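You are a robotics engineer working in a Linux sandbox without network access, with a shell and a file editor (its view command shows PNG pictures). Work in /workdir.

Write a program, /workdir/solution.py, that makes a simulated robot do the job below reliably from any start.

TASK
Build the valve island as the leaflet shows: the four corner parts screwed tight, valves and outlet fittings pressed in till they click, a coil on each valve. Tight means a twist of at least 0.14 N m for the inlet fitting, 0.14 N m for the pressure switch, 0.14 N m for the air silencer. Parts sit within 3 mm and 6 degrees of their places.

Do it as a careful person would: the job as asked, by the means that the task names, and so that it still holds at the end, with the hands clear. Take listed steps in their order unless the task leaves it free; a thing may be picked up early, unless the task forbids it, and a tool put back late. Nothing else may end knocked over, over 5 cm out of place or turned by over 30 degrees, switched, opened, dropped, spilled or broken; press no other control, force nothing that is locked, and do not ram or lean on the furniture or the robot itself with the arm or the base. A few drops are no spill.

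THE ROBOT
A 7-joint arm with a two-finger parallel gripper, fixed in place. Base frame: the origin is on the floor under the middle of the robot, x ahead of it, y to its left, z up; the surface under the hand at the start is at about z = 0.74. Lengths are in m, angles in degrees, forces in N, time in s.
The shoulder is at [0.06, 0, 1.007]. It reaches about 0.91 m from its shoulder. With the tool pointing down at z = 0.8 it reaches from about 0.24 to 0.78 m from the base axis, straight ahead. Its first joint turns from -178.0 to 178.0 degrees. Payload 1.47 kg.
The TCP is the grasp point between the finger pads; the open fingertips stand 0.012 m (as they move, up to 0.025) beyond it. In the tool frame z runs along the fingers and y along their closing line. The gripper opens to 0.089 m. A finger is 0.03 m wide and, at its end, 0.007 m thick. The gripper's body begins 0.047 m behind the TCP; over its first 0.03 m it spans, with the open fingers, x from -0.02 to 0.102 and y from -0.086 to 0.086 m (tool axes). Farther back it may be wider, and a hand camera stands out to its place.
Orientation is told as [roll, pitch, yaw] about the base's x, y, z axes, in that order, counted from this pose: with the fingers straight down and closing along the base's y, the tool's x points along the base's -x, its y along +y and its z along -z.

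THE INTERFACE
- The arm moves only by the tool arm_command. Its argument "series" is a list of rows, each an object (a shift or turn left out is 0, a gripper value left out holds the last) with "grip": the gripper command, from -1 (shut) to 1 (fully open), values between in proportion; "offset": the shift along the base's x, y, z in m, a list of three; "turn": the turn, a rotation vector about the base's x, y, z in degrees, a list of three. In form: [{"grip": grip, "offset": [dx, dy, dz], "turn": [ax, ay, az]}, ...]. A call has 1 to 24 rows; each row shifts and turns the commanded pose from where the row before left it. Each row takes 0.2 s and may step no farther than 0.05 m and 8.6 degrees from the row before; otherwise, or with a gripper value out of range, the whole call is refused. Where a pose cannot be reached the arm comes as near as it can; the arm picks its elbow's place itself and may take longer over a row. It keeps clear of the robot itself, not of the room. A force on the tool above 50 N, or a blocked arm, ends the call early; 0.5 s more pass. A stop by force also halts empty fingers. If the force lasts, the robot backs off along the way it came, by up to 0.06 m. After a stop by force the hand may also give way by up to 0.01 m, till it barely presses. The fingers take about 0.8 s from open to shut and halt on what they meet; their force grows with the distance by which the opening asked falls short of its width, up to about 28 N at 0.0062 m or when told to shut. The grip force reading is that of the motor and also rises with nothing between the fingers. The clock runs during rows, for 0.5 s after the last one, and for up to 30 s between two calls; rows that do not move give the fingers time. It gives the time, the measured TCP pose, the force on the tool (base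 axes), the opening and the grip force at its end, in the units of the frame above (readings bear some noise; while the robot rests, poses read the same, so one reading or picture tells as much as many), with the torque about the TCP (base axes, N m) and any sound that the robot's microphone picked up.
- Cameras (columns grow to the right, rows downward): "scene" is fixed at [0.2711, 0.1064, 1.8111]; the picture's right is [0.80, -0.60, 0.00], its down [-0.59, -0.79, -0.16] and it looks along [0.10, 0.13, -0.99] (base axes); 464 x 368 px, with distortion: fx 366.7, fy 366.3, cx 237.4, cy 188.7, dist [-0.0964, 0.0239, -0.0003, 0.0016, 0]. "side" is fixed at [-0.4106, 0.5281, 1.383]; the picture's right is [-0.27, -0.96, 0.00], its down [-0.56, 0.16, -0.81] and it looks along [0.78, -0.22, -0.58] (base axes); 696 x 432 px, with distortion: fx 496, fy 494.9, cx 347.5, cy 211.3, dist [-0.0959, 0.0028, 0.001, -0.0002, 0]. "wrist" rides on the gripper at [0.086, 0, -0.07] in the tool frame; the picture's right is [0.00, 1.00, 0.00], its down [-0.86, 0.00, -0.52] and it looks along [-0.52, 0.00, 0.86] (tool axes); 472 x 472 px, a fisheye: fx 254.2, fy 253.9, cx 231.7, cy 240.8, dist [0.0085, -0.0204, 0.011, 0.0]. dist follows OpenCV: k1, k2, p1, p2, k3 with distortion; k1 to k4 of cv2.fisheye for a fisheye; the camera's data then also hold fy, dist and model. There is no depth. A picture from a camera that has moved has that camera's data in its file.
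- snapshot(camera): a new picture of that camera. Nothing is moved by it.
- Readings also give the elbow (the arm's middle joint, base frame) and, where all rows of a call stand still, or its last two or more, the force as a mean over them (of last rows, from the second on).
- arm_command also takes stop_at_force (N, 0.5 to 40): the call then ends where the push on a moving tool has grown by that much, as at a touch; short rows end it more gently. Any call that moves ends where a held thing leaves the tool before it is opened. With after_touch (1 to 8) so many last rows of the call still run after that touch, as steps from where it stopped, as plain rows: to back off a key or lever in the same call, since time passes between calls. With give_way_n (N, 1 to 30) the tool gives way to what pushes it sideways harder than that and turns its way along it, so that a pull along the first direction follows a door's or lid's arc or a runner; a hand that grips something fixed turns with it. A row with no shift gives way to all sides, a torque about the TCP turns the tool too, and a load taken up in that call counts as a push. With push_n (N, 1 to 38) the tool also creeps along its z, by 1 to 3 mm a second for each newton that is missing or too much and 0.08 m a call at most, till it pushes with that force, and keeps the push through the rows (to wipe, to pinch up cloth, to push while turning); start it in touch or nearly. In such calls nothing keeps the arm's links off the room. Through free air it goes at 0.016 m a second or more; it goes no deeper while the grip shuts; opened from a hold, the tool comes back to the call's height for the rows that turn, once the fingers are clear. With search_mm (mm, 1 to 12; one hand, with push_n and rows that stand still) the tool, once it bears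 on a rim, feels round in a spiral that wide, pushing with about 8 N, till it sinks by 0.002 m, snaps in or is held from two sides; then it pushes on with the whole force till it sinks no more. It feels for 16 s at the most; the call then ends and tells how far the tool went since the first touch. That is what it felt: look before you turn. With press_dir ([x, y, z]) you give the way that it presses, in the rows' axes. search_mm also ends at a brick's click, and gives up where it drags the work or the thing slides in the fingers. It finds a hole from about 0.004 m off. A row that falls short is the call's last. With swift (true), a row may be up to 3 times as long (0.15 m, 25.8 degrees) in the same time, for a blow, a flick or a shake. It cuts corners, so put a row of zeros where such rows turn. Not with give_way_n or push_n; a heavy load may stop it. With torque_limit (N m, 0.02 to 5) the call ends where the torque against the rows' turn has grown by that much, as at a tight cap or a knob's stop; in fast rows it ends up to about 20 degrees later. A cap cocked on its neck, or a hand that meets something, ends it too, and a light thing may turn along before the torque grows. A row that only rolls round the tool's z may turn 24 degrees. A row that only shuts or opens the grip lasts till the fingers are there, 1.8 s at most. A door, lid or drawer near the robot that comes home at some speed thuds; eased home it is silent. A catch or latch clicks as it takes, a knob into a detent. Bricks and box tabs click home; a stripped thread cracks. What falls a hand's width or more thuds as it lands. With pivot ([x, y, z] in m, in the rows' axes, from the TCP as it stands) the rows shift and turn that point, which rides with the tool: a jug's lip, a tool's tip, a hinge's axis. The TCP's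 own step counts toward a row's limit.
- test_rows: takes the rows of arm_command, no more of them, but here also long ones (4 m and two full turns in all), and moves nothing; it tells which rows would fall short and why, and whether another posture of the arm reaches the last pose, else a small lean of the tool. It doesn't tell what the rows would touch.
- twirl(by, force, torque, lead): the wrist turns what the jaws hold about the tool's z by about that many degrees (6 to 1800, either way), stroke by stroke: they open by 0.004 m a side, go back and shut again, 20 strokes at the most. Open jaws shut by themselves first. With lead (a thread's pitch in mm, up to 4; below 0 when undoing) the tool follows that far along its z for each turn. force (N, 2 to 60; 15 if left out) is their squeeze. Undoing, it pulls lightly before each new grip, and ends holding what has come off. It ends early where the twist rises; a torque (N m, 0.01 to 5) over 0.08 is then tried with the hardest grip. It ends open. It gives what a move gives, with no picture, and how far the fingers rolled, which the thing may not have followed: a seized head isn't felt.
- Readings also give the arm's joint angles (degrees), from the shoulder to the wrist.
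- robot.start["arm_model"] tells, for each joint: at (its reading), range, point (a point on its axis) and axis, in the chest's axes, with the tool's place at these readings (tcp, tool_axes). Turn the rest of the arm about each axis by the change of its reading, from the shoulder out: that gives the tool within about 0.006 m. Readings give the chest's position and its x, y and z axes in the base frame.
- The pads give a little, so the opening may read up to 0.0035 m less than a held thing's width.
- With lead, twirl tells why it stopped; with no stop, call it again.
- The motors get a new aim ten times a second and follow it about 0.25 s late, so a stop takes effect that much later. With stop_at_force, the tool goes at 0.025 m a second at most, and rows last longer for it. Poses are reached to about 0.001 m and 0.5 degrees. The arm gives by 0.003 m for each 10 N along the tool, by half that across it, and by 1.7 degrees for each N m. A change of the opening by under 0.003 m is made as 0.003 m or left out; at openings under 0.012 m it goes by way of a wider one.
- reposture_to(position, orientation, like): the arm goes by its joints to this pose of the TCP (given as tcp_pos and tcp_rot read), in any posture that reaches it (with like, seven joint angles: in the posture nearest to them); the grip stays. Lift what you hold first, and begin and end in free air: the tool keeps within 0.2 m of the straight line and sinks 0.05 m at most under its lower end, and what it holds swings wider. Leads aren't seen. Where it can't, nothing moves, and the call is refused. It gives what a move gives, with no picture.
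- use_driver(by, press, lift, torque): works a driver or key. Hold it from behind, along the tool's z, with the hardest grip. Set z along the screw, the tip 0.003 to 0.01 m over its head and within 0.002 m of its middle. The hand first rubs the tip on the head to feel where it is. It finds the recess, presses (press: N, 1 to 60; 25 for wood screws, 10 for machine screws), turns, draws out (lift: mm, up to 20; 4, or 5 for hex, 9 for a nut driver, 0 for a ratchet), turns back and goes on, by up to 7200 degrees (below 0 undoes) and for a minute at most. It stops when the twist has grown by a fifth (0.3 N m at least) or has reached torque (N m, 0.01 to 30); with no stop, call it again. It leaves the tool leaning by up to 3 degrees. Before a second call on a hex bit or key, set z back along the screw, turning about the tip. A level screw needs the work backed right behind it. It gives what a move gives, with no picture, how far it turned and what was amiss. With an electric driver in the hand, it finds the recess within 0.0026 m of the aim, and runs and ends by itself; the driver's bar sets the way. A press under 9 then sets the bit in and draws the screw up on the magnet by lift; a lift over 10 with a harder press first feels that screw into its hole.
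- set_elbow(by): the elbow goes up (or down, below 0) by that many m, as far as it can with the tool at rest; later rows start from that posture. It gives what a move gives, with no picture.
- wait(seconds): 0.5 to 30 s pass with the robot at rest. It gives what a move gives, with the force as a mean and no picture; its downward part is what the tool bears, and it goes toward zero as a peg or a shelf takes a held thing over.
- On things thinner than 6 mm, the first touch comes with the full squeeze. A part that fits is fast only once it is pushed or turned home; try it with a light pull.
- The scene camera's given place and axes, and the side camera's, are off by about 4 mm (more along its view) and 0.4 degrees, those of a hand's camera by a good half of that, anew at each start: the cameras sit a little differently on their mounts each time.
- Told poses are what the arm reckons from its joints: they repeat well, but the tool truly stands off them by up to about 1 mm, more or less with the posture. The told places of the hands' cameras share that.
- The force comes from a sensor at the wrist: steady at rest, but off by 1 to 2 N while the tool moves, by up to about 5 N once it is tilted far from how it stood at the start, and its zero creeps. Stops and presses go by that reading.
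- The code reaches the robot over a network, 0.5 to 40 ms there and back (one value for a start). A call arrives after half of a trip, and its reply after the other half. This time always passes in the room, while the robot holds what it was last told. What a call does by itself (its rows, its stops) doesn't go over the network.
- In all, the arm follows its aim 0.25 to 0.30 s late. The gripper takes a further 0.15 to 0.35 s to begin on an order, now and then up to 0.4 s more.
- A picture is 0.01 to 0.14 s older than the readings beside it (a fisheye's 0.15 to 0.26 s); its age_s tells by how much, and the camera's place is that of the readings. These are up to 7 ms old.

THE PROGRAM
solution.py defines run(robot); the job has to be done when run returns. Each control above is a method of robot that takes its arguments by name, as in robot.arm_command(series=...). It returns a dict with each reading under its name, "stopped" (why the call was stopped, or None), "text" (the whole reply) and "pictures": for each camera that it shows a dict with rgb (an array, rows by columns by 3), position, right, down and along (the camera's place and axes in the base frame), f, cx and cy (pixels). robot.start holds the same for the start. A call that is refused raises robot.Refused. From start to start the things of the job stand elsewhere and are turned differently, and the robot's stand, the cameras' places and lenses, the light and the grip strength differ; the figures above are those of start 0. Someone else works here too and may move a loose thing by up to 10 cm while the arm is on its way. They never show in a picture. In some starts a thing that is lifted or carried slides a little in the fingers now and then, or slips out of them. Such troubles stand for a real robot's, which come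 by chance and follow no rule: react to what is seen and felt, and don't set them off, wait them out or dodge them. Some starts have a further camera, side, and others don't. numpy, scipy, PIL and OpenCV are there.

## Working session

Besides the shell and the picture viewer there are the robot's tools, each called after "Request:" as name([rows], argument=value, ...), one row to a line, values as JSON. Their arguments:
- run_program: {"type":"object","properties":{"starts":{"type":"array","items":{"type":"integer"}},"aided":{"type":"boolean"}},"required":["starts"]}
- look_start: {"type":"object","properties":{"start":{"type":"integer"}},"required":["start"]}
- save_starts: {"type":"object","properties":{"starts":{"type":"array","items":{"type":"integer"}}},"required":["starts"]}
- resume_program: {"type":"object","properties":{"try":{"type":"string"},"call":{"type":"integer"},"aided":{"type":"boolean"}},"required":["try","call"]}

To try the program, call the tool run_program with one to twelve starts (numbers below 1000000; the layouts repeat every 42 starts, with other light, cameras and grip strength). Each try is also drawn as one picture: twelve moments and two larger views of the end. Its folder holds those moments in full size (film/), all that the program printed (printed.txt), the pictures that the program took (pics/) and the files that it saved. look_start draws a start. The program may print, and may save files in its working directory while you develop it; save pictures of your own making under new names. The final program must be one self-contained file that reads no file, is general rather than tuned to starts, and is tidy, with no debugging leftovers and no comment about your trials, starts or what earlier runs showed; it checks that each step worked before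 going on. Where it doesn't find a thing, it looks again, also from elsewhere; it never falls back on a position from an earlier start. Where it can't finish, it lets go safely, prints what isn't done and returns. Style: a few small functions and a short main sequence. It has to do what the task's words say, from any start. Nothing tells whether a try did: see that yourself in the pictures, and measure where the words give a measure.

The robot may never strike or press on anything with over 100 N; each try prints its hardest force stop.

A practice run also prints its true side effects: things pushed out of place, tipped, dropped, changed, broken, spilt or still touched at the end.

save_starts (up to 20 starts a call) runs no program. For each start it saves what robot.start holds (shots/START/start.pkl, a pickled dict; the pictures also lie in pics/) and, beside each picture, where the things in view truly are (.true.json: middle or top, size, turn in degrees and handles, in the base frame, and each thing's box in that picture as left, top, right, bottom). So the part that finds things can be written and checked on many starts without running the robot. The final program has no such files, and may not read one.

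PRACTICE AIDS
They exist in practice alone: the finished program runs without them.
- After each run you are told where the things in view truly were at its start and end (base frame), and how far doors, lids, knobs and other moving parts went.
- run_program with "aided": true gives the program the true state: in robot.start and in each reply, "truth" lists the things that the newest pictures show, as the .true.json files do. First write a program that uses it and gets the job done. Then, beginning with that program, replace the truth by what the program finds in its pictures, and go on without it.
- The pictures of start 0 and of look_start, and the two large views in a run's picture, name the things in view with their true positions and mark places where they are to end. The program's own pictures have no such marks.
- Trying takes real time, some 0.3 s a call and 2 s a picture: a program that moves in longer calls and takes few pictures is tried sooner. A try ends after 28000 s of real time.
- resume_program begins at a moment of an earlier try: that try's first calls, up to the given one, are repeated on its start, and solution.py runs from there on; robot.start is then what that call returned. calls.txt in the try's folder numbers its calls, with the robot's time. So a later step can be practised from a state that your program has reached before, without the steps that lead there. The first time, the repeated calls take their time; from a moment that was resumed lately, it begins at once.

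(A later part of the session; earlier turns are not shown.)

```bash
cd /workdir && cat src/f_plan.py
```

```text
# ---------------------------------------------------------------- planning grasps

# By family: the stretch of a part that takes the pads, and how far down it the fingertips reach for mounting.
GRIP_ZONE = {"fitting": (15, 30), "coil": (0, 22), "silencer": (19, 48), "switch": (21, 51), "inlet": (10, 38), "valve": (14, 42)}
TIP_LEVEL = {"fitting": 15, "coil": 6, "silencer": 24, "switch": 28, "inlet": 28, "valve": 26}

# T is the tool's pose in the part's frame; a square grasp meets two faces flat, so the part keeps its pose in the jaws.
Grasp = namedtuple("Grasp", "cost T width opening square")


def backed_off(T, distance):
    """Tool poses moved away from the table, square to the closing line."""
    line = T[..., :3, 1]
    return pose(unit(Z - line * line[..., 2:]) * distance) @ T


def reachable(cell, poses, relief):
    """The arm's strain at tool poses and on the way to them; infinite where it cannot go."""
    _, strain, wrist = cell.arm.kinematics.solve(np.vstack([poses, backed_off(poses, 50)]))
    return np.where(relief.gap(wrist) > 0, strain, np.inf).reshape(2, -1).max(0)


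def faces(part, line, square):
    """The points of a part (in its frame) that jaws closing along a line would meet, on either side."""
    low, high = GRIP_ZONE[part.family] if square or part.family == "valve" else (0, 99)
    hull = part.shape.hull[(part.shape.hull[:, 2] >= low) & (part.shape.hull[:, 2] <= high)]
    along = hull @ line
    return hull[along < along.min() + 1.2], hull[along > along.max() - 1.2]


def closing_lines(cell, part):
    """Lines in the part's frame along which the jaws may close, each with whether that makes a square grasp."""
    up = part.T[2, :3]
    if part.family == "valve":
        square = sorted((line for line in (X, Y) if abs(line @ up) < 0.75), key=lambda line: abs(line @ up))
    elif abs(up[2]) > 0.96:
        return [(line, True) for line in about(Z, np.arange(0, 180, 15)) @ X]
    else:
        square = about(Z, [0, -14, 14]) @ unit(np.cross(up, Z))
    walls = [slab.T[:3, k] @ part.T[:3, :3] for slab in (cell.manifold, *cell.trays) for k in (0, 1) if slab.is_near([part.middle], 230)]
    level = [*walls, *about(up, np.arange(0, 180, 15)) @ unit(square[0] - up * (square[0] @ up))]
    return [(line, True) for line in square] + [(line, False) for line in level if np.abs(square @ line[:, None]).max() < 0.98]


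def grasps_along(part, line, square, play, relief):
    """Grasps that close along one line, open by play on either side and stay clear of the relief."""
    sides, tight = faces(part, line, square), 0.4 * (play < 5)
    middle, width = (sides[0].mean(0) + sides[1].mean(0)) / 2, (sides[1] @ line).max() - (sides[0] @ line).min()
    opening, tip = 2 * (np.abs((part.shape.hull - middle) @ line).max() + play), fingertip(round(width))
    if opening > OPEN:
        return []
    y = part.T[:3, :3] @ line
    z = unit(y * y[2] - Z)
    flip, tilt, slide = grid([0, 180], np.arange(-60, 61, 5 if square else 20), np.arange(-21, 22, 3 if square else 1.5)).T
    R = np.c_[np.cross(y, z), y, z] @ about(Z, flip) @ about(Y, tilt)
    T = pose(spot(part.T, middle) - R[:, :, 0] * slide[:, None] - R[:, :, 2] * (tip - 12), R)
    swept = np.vstack([hand(round(opening)).hull, hand(round(width), False).hull[::3]])
    T = backed_off(T, np.maximum(0, 1.5 - relief.gap(apply(T, swept)))[:, None] / -z[2])
    held = np.linalg.inv(T) @ part.T
    contacts = [apply(held, side) for side in sides]
    hold = np.min([np.clip(np.minimum(15 - np.abs(c[..., 0]), tip - c[..., 2]) / 3, 0, 1).mean(1) for c in contacts], 0)
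    good = np.flatnonzero((hold > 0.2) & (apply(held, part.shape.hull)[..., 2].min(1) > tip - 56))
    for back in (0, 15, 35) if abs(y[2]) > 0.1 else ():
        good = good[relief.gap(apply(backed_off(T[good], back), swept)) > 1]
    cost = tight + 2 * (0.7 - hold).clip(0) + np.abs(slide) / 80 + np.abs(tilt) / 150 + abs(y[2]) + 0.5 * (not square)
    return [Grasp(cost[k], np.linalg.inv(held[k]), width, opening, square) for k in good]


def grasps(cell, part, only_square=False):
    """Ways to take a part from above as it lies, best first; the tightest only if there are no others."""
    lines = [(line, square) for line, square in closing_lines(cell, part) if square or not only_square]
    for margins in ([(6, 3), (3, 1)], [(2, 0)])[:2 - only_square]:
        margins = [(play, cell.relief(grow, part)) for play, grow in margins]
        found = feasible(cell, part, [grasp for line in lines for margin in margins for grasp in grasps_along(part, *line, *margin)])
        if found:
            break
    return found


def feasible(cell, part, found):
    """The grasps that the arm can reach, best first; those like one that has failed come late."""
    if not found:
        return []
    tools, marks = part.T @ np.array([grasp.T for grasp in found]), np.array([[0, 0, 25], [0, 30, 0], [30, 0, 0]])
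    costs = reachable(cell, tools, cell.relief(3))
    for T in cell.failed:
        costs += 1.5 * (np.linalg.norm(apply(tools, marks) - apply(T, marks), axis=2).max(1) < 10)
    return sorted((g._replace(cost=g.cost + c) for g, c in zip(found, costs) if c < np.inf), key=lambda grasp: grasp.cost)


def mounting_grasps(cell, part):
    """Grasps along an upright part's axis, best first."""
    lines = [X] if part.family == "valve" else about(Z, np.arange(0, 180, 15)) @ X
    width = np.ptp(part.shape.hull[part.shape.hull[:, 2] > TIP_LEVEL[part.family], 0])
    found = []
    for play, relief, extra in ((6, cell.relief(3, part), 0), (3, cell.relief(1, part), 0.4)):
        for y in np.vstack([lines, np.negative(lines)]):
            T = pose(Z * (TIP_LEVEL[part.family] + fingertip(round(width))), np.c_[np.cross(y, -Z), y, -Z])
            lift = max(0, 2 - relief.gap(apply(part.T @ T, hand(round(width + 2 * play)).hull)))
            if lift < 6:
                found.append(Grasp(extra + lift / 10, pose(lift * Z) @ T, width, width + 2 * play, True))
    return feasible(cell, part, found)


def free_spots(cell, part):
    """Places on the trays, between their rows of holes, where a part can be set down; best first, with their costs."""
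    spots = np.vstack([apply(tray.T, grid([-60, 0, 60], np.arange(-100, 101, 40), [0])) for tray in cell.trays])
    others = np.array([other.middle for other in cell.parts if other is not part] + [cell.manifold.middle])
    room = np.linalg.norm((spots[:, None] - others)[..., :2], axis=2).min(1)
    radius = np.linalg.norm((spots - AXIS)[:, :2], axis=1)
    cost = (np.abs(radius - 480) - 60).clip(0) / 150 + (80 - room).clip(0) / 40 + np.linalg.norm(spots - part.middle, axis=1) / 800
    best = [k for k in np.argsort(cost) if room[k] > 40][:8]
    return spots[best], cost[best]


def set_down_poses(cell, part, grasp, attitude, height):
    """Poses in which the part, so grasped, can be let go at a height in an attitude (a rotation, free to yaw); best first."""
    spots, costs = free_spots(cell, part)
    k, yaw = grid(np.arange(len(spots)), np.arange(0, 360, 20)).T
    R = about(Z, yaw) @ attitude
    poses = pose(spots[k.astype(int)] - R @ part.shape.middle * [1, 1, 0] + Z * (height - (part.shape.hull @ attitude[2]).min()), R)
    relief, tools = cell.relief(3, part), poses @ grasp.T
    clear = np.flatnonzero(relief.gap(apply(tools, hand(round(grasp.opening)).hull[::2])) > 1)
    cost = costs[k.astype(int)][clear] + (reachable(cell, tools[clear], relief) if len(clear) else 0)
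    return [(c, T) for c, T in sorted(zip(cost, poses[clear]), key=lambda pair: pair[0]) if c < np.inf]


def best_move(cell, part, options, attitude_for, most=12, height=0):
    """The cheapest of the grasps that lets the part be set down in the attitude that goes with it, and where.

    The part may be let go up to the given height over the tray."""
    ranked, moves = [], []
    for grasp in options:
        attitude = attitude_for(grasp)
        room = (apply(grasp.T, hand(round(grasp.opening)).hull) @ attitude[2]).min() - (part.shape.hull @ attitude[2]).min()
        lean = np.degrees(np.arccos(np.clip(-attitude[2] @ grasp.T[:3, 2], -1, 1)))
        if room + height > 1.2 and lean < 73:
            ranked.append((grasp.cost + max(0, 4 - room) / 8 + max(0, lean - 55) / 40, grasp, attitude, max(0, 1.2 - room)))
    for cost, grasp, *release in sorted(ranked, key=lambda entry: entry[0])[:most]:
        places = set_down_poses(cell, part, grasp, *release)
        moves += [(cost + places[0][0], grasp, [T for _, T in places])] if places else []
    return min(moves, key=lambda move: move[0], default=(np.inf, None, []))[1:]


def plan_standing_up(cell, part, options):
    """A grasp and the poses that stand the part upright on a tray, best first; the grasp is None if there is none."""
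    upward = np.array([Z, -Z]) if part.family == "coil" else [Z]
    return best_move(cell, part, [g for g in options if g.square], lambda g: swing(min(upward, key=lambda up: up @ g.T[:3, 2]), Z))


def plan_laying_down(cell, part, options):
    """A grasp and the poses that lay the part on a tray, or else just move it there."""
    def toppled(grasp):
        across = np.cross(grasp.T[:3, 1], Z)
        return swing(-unit(across) * np.sign(across @ grasp.T[:3, 2] + 1e-6), Z)

    rest = at_rest(part, cell.ground())[:3, :3]
    move = best_move(cell, part, options if part.T[2, 2] < -0.8 else [], toppled, height=10)
    return move if move[0] else best_move(cell, part, options, lambda _: rest, most=4)


def easiest_first(cell, part, places, next_grasp, easy):
    """The places, led by one from which the part's next grasp is easy; each turn of the part is tried once."""
    start, ground, costs = part.T, cell.ground(), {}
    for k, T in enumerate(places):
        if min(costs.values(), default=np.inf) > easy and not any(np.allclose(T[:3, :3], places[j][:3, :3]) for j in costs):
            part.T = at_rest(Thing(part.kind, T), ground)
            grasp = next_grasp()
            costs[k] = grasp.cost if grasp else np.inf
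    part.T = start
    return places and [places[min(costs, key=costs.get)], *places]


def direct_grasp(cell, part, seat):
    """A grasp with which the part can go straight to its seat, or None."""
    for grasp in mounting_grasps(cell, part) if seat is not None and part.T[2, 2] > 0.995 else []:
        if seat_poses(cell, part, grasp, seat):
            return grasp
        if part.family != "valve":
            raise Trouble(f"the hand has no room at the place of the {part.kind}")
    return None


def plan_move(cell, part, seat=None):
    """A grasp, and poses in which to set the part down unless it can go straight to its seat; no grasp if stuck."""
    grasp = direct_grasp(cell, part, seat)
    if grasp:
        return grasp, []
    options = grasps(cell, part)
    grasp, places = plan_standing_up(cell, part, options)
    if grasp:
        return grasp, easiest_first(cell, part, places, lambda: direct_grasp(cell, part, seat), 0.3)
    grasp, places = plan_laying_down(cell, part, options)
    return grasp, easiest_first(cell, part, places, lambda: plan_standing_up(cell, part, grasps(cell, part, True))[0], 1.1)


def seat_poses(cell, part, grasp, seat):
    """Poses of the part in its seat (in the manifold's frame) that leave room for the hand, best first."""
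    yaws = np.arange(0, 360, 15) if part.family != "valve" else np.zeros(1)
    poses, relief = seat @ pose(R=about(Z, yaws)), cell.relief(1, part)
    tools = cell.manifold.T @ poses @ grasp.T
    strain = reachable(cell, tools, relief)
    for play, extra in ((2.5, np.inf), (4.5, 0.5), (6.5, 0.3)):
        strain += np.where(relief.gap(apply(tools, hand(round(grasp.width + 2 * play)).hull)) > 2, 0, extra)
    lens = spot(np.linalg.inv(cell.manifold.T) @ tools, cell.camera.mount[:3, 3])
    cost = strain + np.linalg.norm(lens[:, :2], axis=1) / 400
    return [poses[k] for k in np.argsort(cost) if cost[k] < np.inf]
```

```bash
cd /workdir && cat src/g_job.py; cat st.py; nproc
```

```text
# ---------------------------------------------------------------- taking and setting down

def lower(cell, goal, force, step=12):
    """Moves straight to a tool pose unless something is met; gives how far short of it the tool ended."""
    arm = cell.arm
    twist = Rotation.from_matrix(goal[:3, :3] @ arm.aim[:3, :3].T).as_rotvec(degrees=True)
    way = (goal - arm.aim)[:3, 3]
    n = int(max(np.linalg.norm(way) / step, np.linalg.norm(twist) / 4)) + 1
    shares = np.arange(1, n + 1)[:, None] / n
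    stopped = arm.follow(nudged(arm.aim, shares * np.r_[way, twist]), rest=2, stop_at_force=force)
    return np.linalg.norm((goal - arm.T)[:3, 3]) if stopped else 0


def find_again(cell, part, views):
    """Updates a part's pose from fresh views and gives how far it is from where it was thought to be."""
    backdrops, ground = [cell.backdrop(view, part) for view in views], cell.ground()
    others = [other for other in cell.parts if other is not part]
    found = find_parts([part.kind], backdrops, ground, cell.table, others,
                       lambda p: p.is_near([part.middle], 15) + p.is_near([part.middle], 140))
    options = [Thing(part.kind, part.T), *found]
    merits = [refine(option, views, backdrops[0].things, ground) + quality_of(option, backdrops) for option in options]
    log("  merits", np.round(merits, 2), [round(quality_of(o, backdrops), 2) for o in options])  #DEV
    if max(merits) < 0.35:
        raise Trouble(f"the {part.kind} is not where it was")
    T, before = options[0 if merits[0] > 0.9 * merits[-1] else -1].T, apply(part.T, part.shape.hull)
    if part.family == "coil" and T[:3, 2] @ part.T[:3, 2] < 0 and abs(T[2, 2]) < 0.8:
        T = T @ pose(22 * Z, about(X, 180))
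    if part.family != "valve":
        T[:3, :3] = swing(part.T[:3, 2], T[:3, 2]) @ part.T[:3, :3]
    part.T = T
    moved = np.linalg.norm(apply(T, part.shape.hull) - before, axis=1).max()
    log("  seen", part.kind, part.T[:3, 3].round(1), "up", round(T[2, 2], 3), "moved", round(moved, 1))  #DEV
    return moved


def take(cell, part, grasp):
    """Looks at the part from close by and grasps it. Gives False if it lies otherwise than the grasp was planned for."""
    arm, goal = cell.arm, part.T @ grasp.T
    polar = to_polar(goal)
    cell.doubted.append(part.middle)
    views = [cell.look(part.middle, 150, polar[0] + polar[3], grasp.opening)]
    cell.go([backed_off(goal, 45)], grasp.opening)
    views.append(cell.snap())
    moved = find_again(cell, part, views)
    cell.doubted.pop()
    crowded = cell.relief(2, part).gap(apply(part.T @ grasp.T, hand(round(grasp.opening)).hull)) < 0
    if moved > (1.5 if crowded else 4):
        log("  replan", crowded)  #DEV
        return False
    level = (part.T @ grasp.T)[2, 3]
    fit(part, views, cell.things(part), (1, 1, 0.6, 0.3, 0.3, 2), (1.5, 1.5))
    goal = part.T @ grasp.T
    goal[2, 3] = (goal[2, 3] + level) / 2
    arm.settle()
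    lower(cell, backed_off(goal, 35), 6)
    short = lower(cell, goal, 6)
    cell.failed.append(goal)
    if short > 3:
        raise Trouble("the fingers met something beside the part")
    if short:
        arm.follow([backed_off(arm.aim, 0.7)])
    arm.grip(0)
    arm.follow([], rest=2)
    log("  grip", round(arm.width, 1), "for", round(grasp.width, 1), "short", round(short, 1), "F", arm.force)  #DEV
    if arm.width < 5 or (grasp.square and abs(arm.width - grasp.width) > 4.5):
        arm.grip(grasp.opening)
        raise Trouble(f"the {part.kind} was not grasped as planned")
    cell.failed.pop()
    held = np.linalg.inv(arm.T) @ part.T
    log("  held off", (held - np.linalg.inv(grasp.T))[:3, 3].round(2))  #DEV
    if grasp.square:
        held[:3, :3] = swing(held[:3, :3] @ grasp.T[:3, 1], Y) @ held[:3, :3]
        held[1, 3] = np.linalg.inv(grasp.T)[1, 3]
    cell.held, cell.taken_from = Thing(part.kind, held), ([part.T], grasp)
    cell.parts.remove(part)
    cell.last_seen, _ = seen_in_hand(cell, cell.snap(), held)
    return True


def lift(cell, distance=30):
    if lower(cell, backed_off(cell.arm.aim, distance), 25, 20) > 3:
        raise Trouble("the hand is held back")


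def is_caught(cell, rise):
    """Lifts the held part gently; gives whether something holds it back."""
    return lower(cell, pose(rise * Z) @ cell.arm.aim, 5, 1) > 0


def let_go(cell, opening):
    """Opens the jaws and rises; what they held counts as a loose part again."""
    part = Thing(cell.held.kind, cell.arm.T @ cell.held.T)
    cell.parts.append(part)
    cell.held = None
    cell.arm.grip(opening)
    cell.arm.follow([], rest=2)
    lift(cell, 45)
    return part


def seen_in_hand(cell, view, T):
    """The held part in tool axes as a view shows it, having perhaps slid and swung from T, and how well that fits."""
    tool = view.hand.T
    part = Thing(cell.held.kind, tool @ T)
    quality = fit(part, [view], [cell.table, *cell.things()], SLIPPING, (6, 3, 1.5, 1.5), axes=tool[:3, :3])
    return Thing(part.kind, np.linalg.inv(tool) @ part.T), quality


def look_in_hand(cell, view):
    """Follows the held part if it has slid in the jaws since it was last seen."""
    before = cell.last_seen
    options = [seen_in_hand(cell, view, pose(drop * Z) @ before.T) for drop in (0, 4, 8)]
    now, quality = max(options, key=lambda option: option[1])
    log("  in hand", round(quality, 2), "slid", (now.middle - before.middle).round(1))  #DEV
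    if quality > 0.43 and not now.is_near([before.middle], 1.5):
        log("  SLID")  #DEV
        cell.held.T, cell.last_seen = now.T @ np.linalg.inv(before.T) @ cell.held.T, now


def set_down(cell, places, grasp):
    """Carries the held part to the first of some poses on a tray or the table that can be reached and leaves it there."""
    T = places[cell.go([backed_off(T @ np.linalg.inv(cell.held.T), 22) for T in places[:40]])]
    if grasp.square:
        look_in_hand(cell, cell.snap())
    goal = T @ np.linalg.inv(cell.held.T)
    cell.arm.settle()
    if not lower(cell, pose(4 * Z) @ goal, 4):
        lower(cell, pose(-12 * Z) @ cell.arm.aim, 3, 0.8)
    log("  set down", (cell.arm.T - goal)[:3, 3].round(1), "F", cell.arm.force)  #DEV
    part = let_go(cell, grasp.opening)
    part.T = at_rest(part, cell.ground())
    return part


# ---------------------------------------------------------------- mounting

# In the leaflet's order: the kind of part and the place of its lower end in the manifold's frame.
SEATS = [("silencer", -113, 40, -SUNK), ("silencer", 113, 40, -SUNK), ("inlet", -113, -40, -SUNK), ("switch", 113, -40, -SUNK),
         *[("orange fitting", x, 52, -SUNK) for x in STATIONS],
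         *[(f"{colour} valve", x, 0, -SUNK) for colour, x in zip(("green", "white", "green", "red"), STATIONS)],
         *[("coil", x, 12, 33.5) for x in STATIONS], *[("blue fitting", x, -52, -SUNK) for x in STATIONS]]

# By family: how high over its seat a part first touches, how high it stands at most once it is in, the push and the twist.
ENTRY = {"fitting": (8, 5, 5, 5), "valve": (9, 7.3, 11, 0.5), "coil": (26.5, 14, 5, 5)}
THREAD_ENTRY = (9, 8, 5, 5)


def locate_manifold(cell, views):
    """Fits the manifold to its rings in close views."""
    manifold = cell.manifold
    before, manifold.T = manifold.T, pose(manifold.T[:3, 3] * [1, 1, 0] + (TABLE + 27) * Z, manifold.T[:3, :3])
    load = [Thing("hand", view.hand.T @ cell.held.T, cell.held.shape) for view in views[-1:] if cell.held]
    quality = fit(manifold, views, cell.things(manifold) + load, (3, 3, 0.7, 0, 0, 1.5), (5, 2, 1.5, 1.5), RING_PIECES)
    log("  manifold", round(quality, 2), (manifold.T - before)[:3, 3].round(2), "yaw", round(np.degrees((manifold.T[:3, :3] @ before[:3, :3].T)[1, 0]), 2))  #DEV
    if quality < 0.4:
        manifold.T = before
        raise Trouble("the manifold is not where it was")


def off_seat(cell, T, seat):
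    return (T - cell.manifold.T @ seat)[:3, 3]


def height(cell, seat):
    """How far the held part stands above its seat."""
    return off_seat(cell, cell.arm.T @ cell.held.T, seat)[2]


def is_at(cell, part, seat):
    """Whether a part stands upright in or on a seat."""
    return part.T[2, 2] > 0.98 and np.hypot(*off_seat(cell, part.T, seat)[:2]) < 3.5


def state(cell, seat):  #DEV
    R = cell.arm.T[:3, :3]  #DEV
    return f"h {height(cell, seat):.2f} off {(R.T @ (cell.arm.T @ cell.held.T - cell.manifold.T @ seat)[:3, 3])[:2].round(2)} F {(R.T @ cell.arm.force).round(1)} {cell.arm.heard}"  #DEV


def enter(cell, seat):
    """Brings the held part over its seat and lets it slide into the mouth."""
    arm, (touch, inside, force, twist) = cell.arm, ENTRY.get(cell.held.family, THREAD_ENTRY)

    def above(h):
        return pose(h * Z) @ cell.manifold.T @ seat @ np.linalg.inv(cell.held.T)

    polar = to_polar(above(0))
    locate_manifold(cell, [cell.look(spot(cell.manifold.T, seat[:3, 3] * [0.7, 0.7, 0]), 165, polar[0] + polar[3])])
    cell.go([above(touch + 25)])
    lower(cell, above(touch + 5), 4)
    for offset in (0, 0), (0, 0), (-1.8, 0), (1.8, 0), (0, 1.5), (0, -1.5), (-3.6, 0), (3.6, 0):
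        view = cell.snap()
        locate_manifold(cell, [view])
        look_in_hand(cell, view)
        arm.settle()
        lower(cell, above(touch + 2) @ pose([*offset, 0]), 4)
        log("  over", offset, state(cell, seat))  #DEV
        arm.push(force, twist)
        log("  pushed", state(cell, seat))  #DEV
        if inside - 1 < height(cell, seat) < touch - 1:
            arm.push(force + 3, twist)
            log("  again", state(cell, seat))  #DEV
        if -5 < height(cell, seat) < inside:
            return
        arm.push(1)
        if is_caught(cell, max(3, touch + 7 - height(cell, seat))):
            log("  caught", state(cell, seat))  #DEV
            return
        arm.aim = arm.T
    raise Trouble(f"the {cell.held.kind} did not go in")


def press_home(cell):
    """Presses ever harder till the part clicks; gives whether it did."""
    for force in (24, 31, 38):
        cell.arm.push(force)
        log("  press", force, state(cell, cell.seat))  #DEV
        if cell.arm.heard:
            break
    cell.arm.push(2)
    return "snap" in cell.arm.heard or "click" in cell.arm.heard


def screw_tight(cell):
    """Turns the part on till the twist is well over the 0.14 N m asked for."""
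    for _ in range(4):
        stopped = cell.arm.call("twirl", by=1800, force=20, torque=0.2, lead=2.0)
        log("  twirl", state(cell, cell.seat), cell.arm.reading["joint angles"][6], cell.arm.reading["text"].split("chest axes")[1].split("\n")[1:])  #DEV
        if "torque" in stopped:
            return
    raise Trouble(f"the {cell.held.kind} did not come tight")


def check_seated(cell, part, seat):
    """Looks whether a part that has been let go sits in its seat, if need be from a second place."""
    for view in (cell.snap, lambda: cell.look(spot(cell.manifold.T, seat[:3, 3] * [0.4, -0.6, 0]), 170)):
        views = [view()]
        locate_manifold(cell, views)
        part.T = cell.manifold.T @ seat
        quality = fit(part, views, [cell.table, *cell.things(part)], (0.3, 0.3, 4, 0.5, 0.5, 0.5), (5, 2, 1.5))
        log("  seated", round(quality, 2), off_seat(cell, part.T, seat).round(2))  #DEV
        if quality > 0.25 and abs(off_seat(cell, part.T, seat)[2]) < 3.3:
            return
    raise Trouble(f"the {part.kind} is not seated")


def fetch(cell, kind, seat):
    """Grasps a part of a kind by its top, first standing it up on a tray or clearing its neighbours where need be."""
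    cleared = []
    for _ in range(14):
        parts = sorted((part for part in cell.parts if part.kind == kind), key=lambda p: (not is_at(cell, p, seat), -round(p.T[2, 2], 1)))
        if not parts:
            raise Trouble(f"no {kind} was found")
        distances = {other: min(np.linalg.norm(other.middle - p.middle) for p in parts) for other in cell.parts if other not in parts + cleared}
        for part in parts + [other for other in sorted(distances, key=distances.get) if distances[other] < 75]:
            grasp, places = plan_move(cell, part, seat if part in parts else None)
            if grasp:
                break
        else:
            raise Trouble(f"no {kind} lies where the fingers can take it")
        log(" plan", part.kind, part.middle.round(), "up", round(part.T[2, 2], 2), "cost", round(grasp.cost, 2), grasp.square, round(grasp.opening), to_polar(part.T @ grasp.T).round(), "->", places and to_polar(places[0] @ grasp.T).round())  #DEV
        if take(cell, part, grasp):
            if not places:
                return part, grasp
            lift(cell)
            moved = set_down(cell, places, grasp)
            cleared += [moved] if moved.kind != kind else []
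    raise Trouble(f"no {kind} could be stood up")


def mount(cell, kind, at):
    """Mounts a part of a kind at a place of the manifold."""
    seat = pose(at)
    part, grasp = fetch(cell, kind, seat)
    cell.arm.heard = ""
    fast = is_at(cell, part, seat) and is_caught(cell, 9)
    if not fast:
        lift(cell)
        seat = seat_poses(cell, part, grasp, seat)[0]
        enter(cell, seat)
    cell.taken_from = None
    cell.seat = seat  #DEV
    if part.family in ("valve", "fitting"):
        if not (press_home(cell) or fast):
            raise Trouble(f"the {kind} did not click")
    elif part.family == "coil":
        cell.arm.push(8)
        log("  coil", state(cell, seat))  #DEV
    else:
        circle = apply(cell.arm.T @ pose(-6 * -Z, about(Z, np.arange(0, 360, 10))), hand(34).hull)  #DEV
        log("  circle", [g for g in (-2, 0, 3, 6, 10, 20) if Relief([cell.leaflet], g).gap(circle).min() > 0][-1:])  #DEV
        screw_tight(cell)
    part = let_go(cell, grasp.width + 7)
    check_seated(cell, part, seat)
    cell.parts.remove(part)
    cell.manifold.shape = cell.manifold.shape.plus(part.shape, at)


# ---------------------------------------------------------------- the job


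def free_hand(cell):
    """Puts back what the hand still holds, or else sets it down where it is; opens the hand and lifts it clear."""
    arm = cell.arm
    for step in (lambda: lift(cell, 15), lambda: set_down(cell, *cell.taken_from), lambda: lower(cell, pose(-150 * Z) @ arm.aim, 3, 4)):
        with suppress(Trouble, cell.robot.Refused):
            if cell.held and cell.taken_from and arm.width > 5:
                step()
    if cell.held:
        cell.held = None
        arm.grip(arm.width + 8)
    lower(cell, backed_off(arm.aim, max(0, 870 - arm.aim[2, 3])), 25, 20)


def look_round(cell, wanted):
    """Finds the furniture and the wanted parts."""
    arm = cell.arm
    if cell.calibrated:
        views = find_furniture(cell, to_polar(cell.manifold.T)[0])
    else:
        azimuth = work_azimuth(cell.robot.snapshot(camera="scene")["pictures"]["scene"])
        arm.shift(Z * max(0, 1070 - arm.T[2, 3]))
        arm.repost(from_polar([azimuth, 410, 1090, 90, 0, 0]))
        views = find_furniture(cell, azimuth)
        calibrate(cell, views)
    survey(cell, wanted, views)


def build(cell, left):
    """Mounts the parts one by one, striking them off the list; after a mishap it looks round anew and tries again."""
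    mishaps, known = 0, False
    known = bool(cell.parts)  #DEV
    while left and mishaps < 8:
        try:
            if not known:
                free_hand(cell)
                look_round(cell, [kind for kind, *_ in left])
            cell.robot.save(cell, left)  #DEV
            log("MOUNT", left[0])  #DEV
            mount(cell, left[0][0], left[0][1:])
            left.pop(0)
            mishaps, known = 0, True
        except Exception as trouble:
            if not isinstance(trouble, Trouble): log("CRASH", __import__("traceback").format_exc())  #DEV
            print(f"Looking round again: {trouble}.")
            log("TROUBLE", trouble)  #DEV
            mishaps, known = mishaps + 1, False


def run(robot):
    cell, left = Cell(robot), list(SEATS)
    build(cell, left)
    with suppress(Trouble, robot.Refused):
        free_hand(cell)
    print("Not done: " + ", ".join(kind for kind, *_ in left) if left else "The valve island is built.")
import re,sys,glob,numpy as np
for f in sorted(sum((glob.glob(f'/workdir/runs/{p}*/log.txt') for p in sys.argv[1:]),[])):
    L=open(f,errors='ignore').read().split('\n'); kind=None; seated={}; n=dict(plan=0,over=0,again=0,SLID=0,CRASH=0,press31=0)
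    for l in L:
        m=re.search(r"MOUNT \('([^']+)",l)
        if m: kind=m[1].split()[-1]
        m=re.search(r'seated ([\d.]+) \[(.*)\]',l)
        if m: seated.setdefault(kind,[]).append((float(m[1]),float(m[2].split()[2])))
        for k in n: n[k]+= (' '+k.replace('press31','press 31')) in l
    print(f.split('/')[3],*[f'{k} {v}' for k,v in n.items() if v],'|',*[f"{k[:3]} q{min(q for q,_ in v):.2f} {min(z for _,z in v):.1f}..{max(z for _,z in v):.1f}" for k,v in seated.items()])
2
```

```bash
cd /workdir && cp -r src src_025b && for f in src/*.py; do grep -n "" $f | grep -v "#DEV" | awk -v f=$(basename $f) '{i=index($0,":"); s=substr($0,i+1); if (length(s)>120) print f":"substr($0,1,i-1)" "length(s)}'; done | tr '\n' ';'; cat ed.py; cat rec.py
```

```text
a_geo.py:79 130;a_geo.py:80 163;a_geo.py:82 123;a_geo.py:83 127;a_geo.py:107 125;a_geo.py:170 123;a_geo.py:171 123;a_geo.py:195 122;a_geo.py:199 130;a_geo.py:219 124;a_geo.py:255 125;b_view.py:72 121;b_view.py:90 126;b_view.py:106 127;b_view.py:126 121;b_view.py:212 149;b_view.py:229 122;b_view.py:231 124;b_view.py:240 137;c_find.py:8 124;c_find.py:64 140;c_find.py:79 129;c_find.py:90 125;c_find.py:105 121;c_find.py:133 122;c_find.py:142 123;c_find.py:185 130;c_find.py:193 125;c_find.py:219 129;c_find.py:227 157;c_find.py:238 122;d_arm.py:32 125;d_arm.py:64 122;d_arm.py:73 126;d_arm.py:103 129;d_arm.py:198 130;e_world.py:87 121;e_world.py:104 125;e_world.py:117 130;e_world.py:119 136;e_world.py:128 123;e_world.py:149 132;e_world.py:151 130;f_plan.py:6 130;f_plan.py:42 137;f_plan.py:44 127;f_plan.py:56 123;f_plan.py:76 133;f_plan.py:90 122;f_plan.py:113 131;f_plan.py:119 126;f_plan.py:123 132;f_plan.py:137 124;f_plan.py:140 124;f_plan.py:150 131;f_plan.py:168 124;f_plan.py:196 123;g_job.py:39 121;g_job.py:123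 122;g_job.py:140 127;g_job.py:145 123;g_job.py:252 138;g_job.py:255 144;g_job.py:306 136;def sub(path,a,b):
    path='/workdir/src/'+path+'.py'; s=open(path).read(); assert s.count(a)==1,(path,a,s.count(a)); open(path,'w').write(s.replace(a,b))
def redo(path,name,text):
    """replace a top-level def by text"""
    import re
    path='/workdir/src/'+path+'.py'; s=open(path).read()
    m=re.search(r'^def '+name+r'\(.*?(?=^\S|\Z)',s,re.S|re.M) 
    m=re.compile(r'^def '+name+r'\(.*\n(?:(?:[ \t].*)?\n)*',re.M).search(s); assert m,name
    open(path,'w').write(s[:m.start()]+text.strip('\n')+('\n\n\n' if m.end()<len(s) else '\n')+s[m.end():])
"""dev only: records every call"""
import pickle,time,cv2,numpy as np,os
class Rec:
    def __init__(s,robot):
        s._r=robot; s.start=robot.start; s.Refused=robot.Refused; s._f=open('log.pkl','wb'); s.n=0; s.t=0
        pickle.dump(('start',{},pack(robot.start)),s._f)
    def __getattr__(s,name):
        def call(**kw):
            try: r=getattr(s._r,name)(**kw)
            except s._r.Refused as e:
                pickle.dump((name,kw,{'refused':str(e)}),s._f); s._f.flush(); raise
            s.n+=1; s.t=r.get('t',s.t); pickle.dump((name,kw,pack(r)),s._f); s._f.flush(); return r
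        return call
    def save(s,cell,left=None):
        r,cell.robot,cell.arm.robot=cell.robot,None,None
        s.note('cell',s.n,pickle.dumps(cell),list(left or [])); cell.robot=cell.arm.robot=r
    def note(s,*a): pickle.dump(('note',{},a),s._f); s._f.flush()
def pack(r):
    r=dict(r); r['pictures']={k:{**v,'rgb':cv2.imencode('.png',v['rgb'])[1]} for k,v in r.get('pictures',{}).items()}; return r
def read(folder):
    out=[]
    with open(folder+'/log.pkl','rb') as f:
        while True:
            try: n,kw,r=pickle.load(f)
            except Exception: break
            if n!='note':
                for v in r.get('pictures',{}).values(): v['rgb']=cv2.imdecode(v['rgb'],1)
            out.append((n,kw,r))
    return out
```

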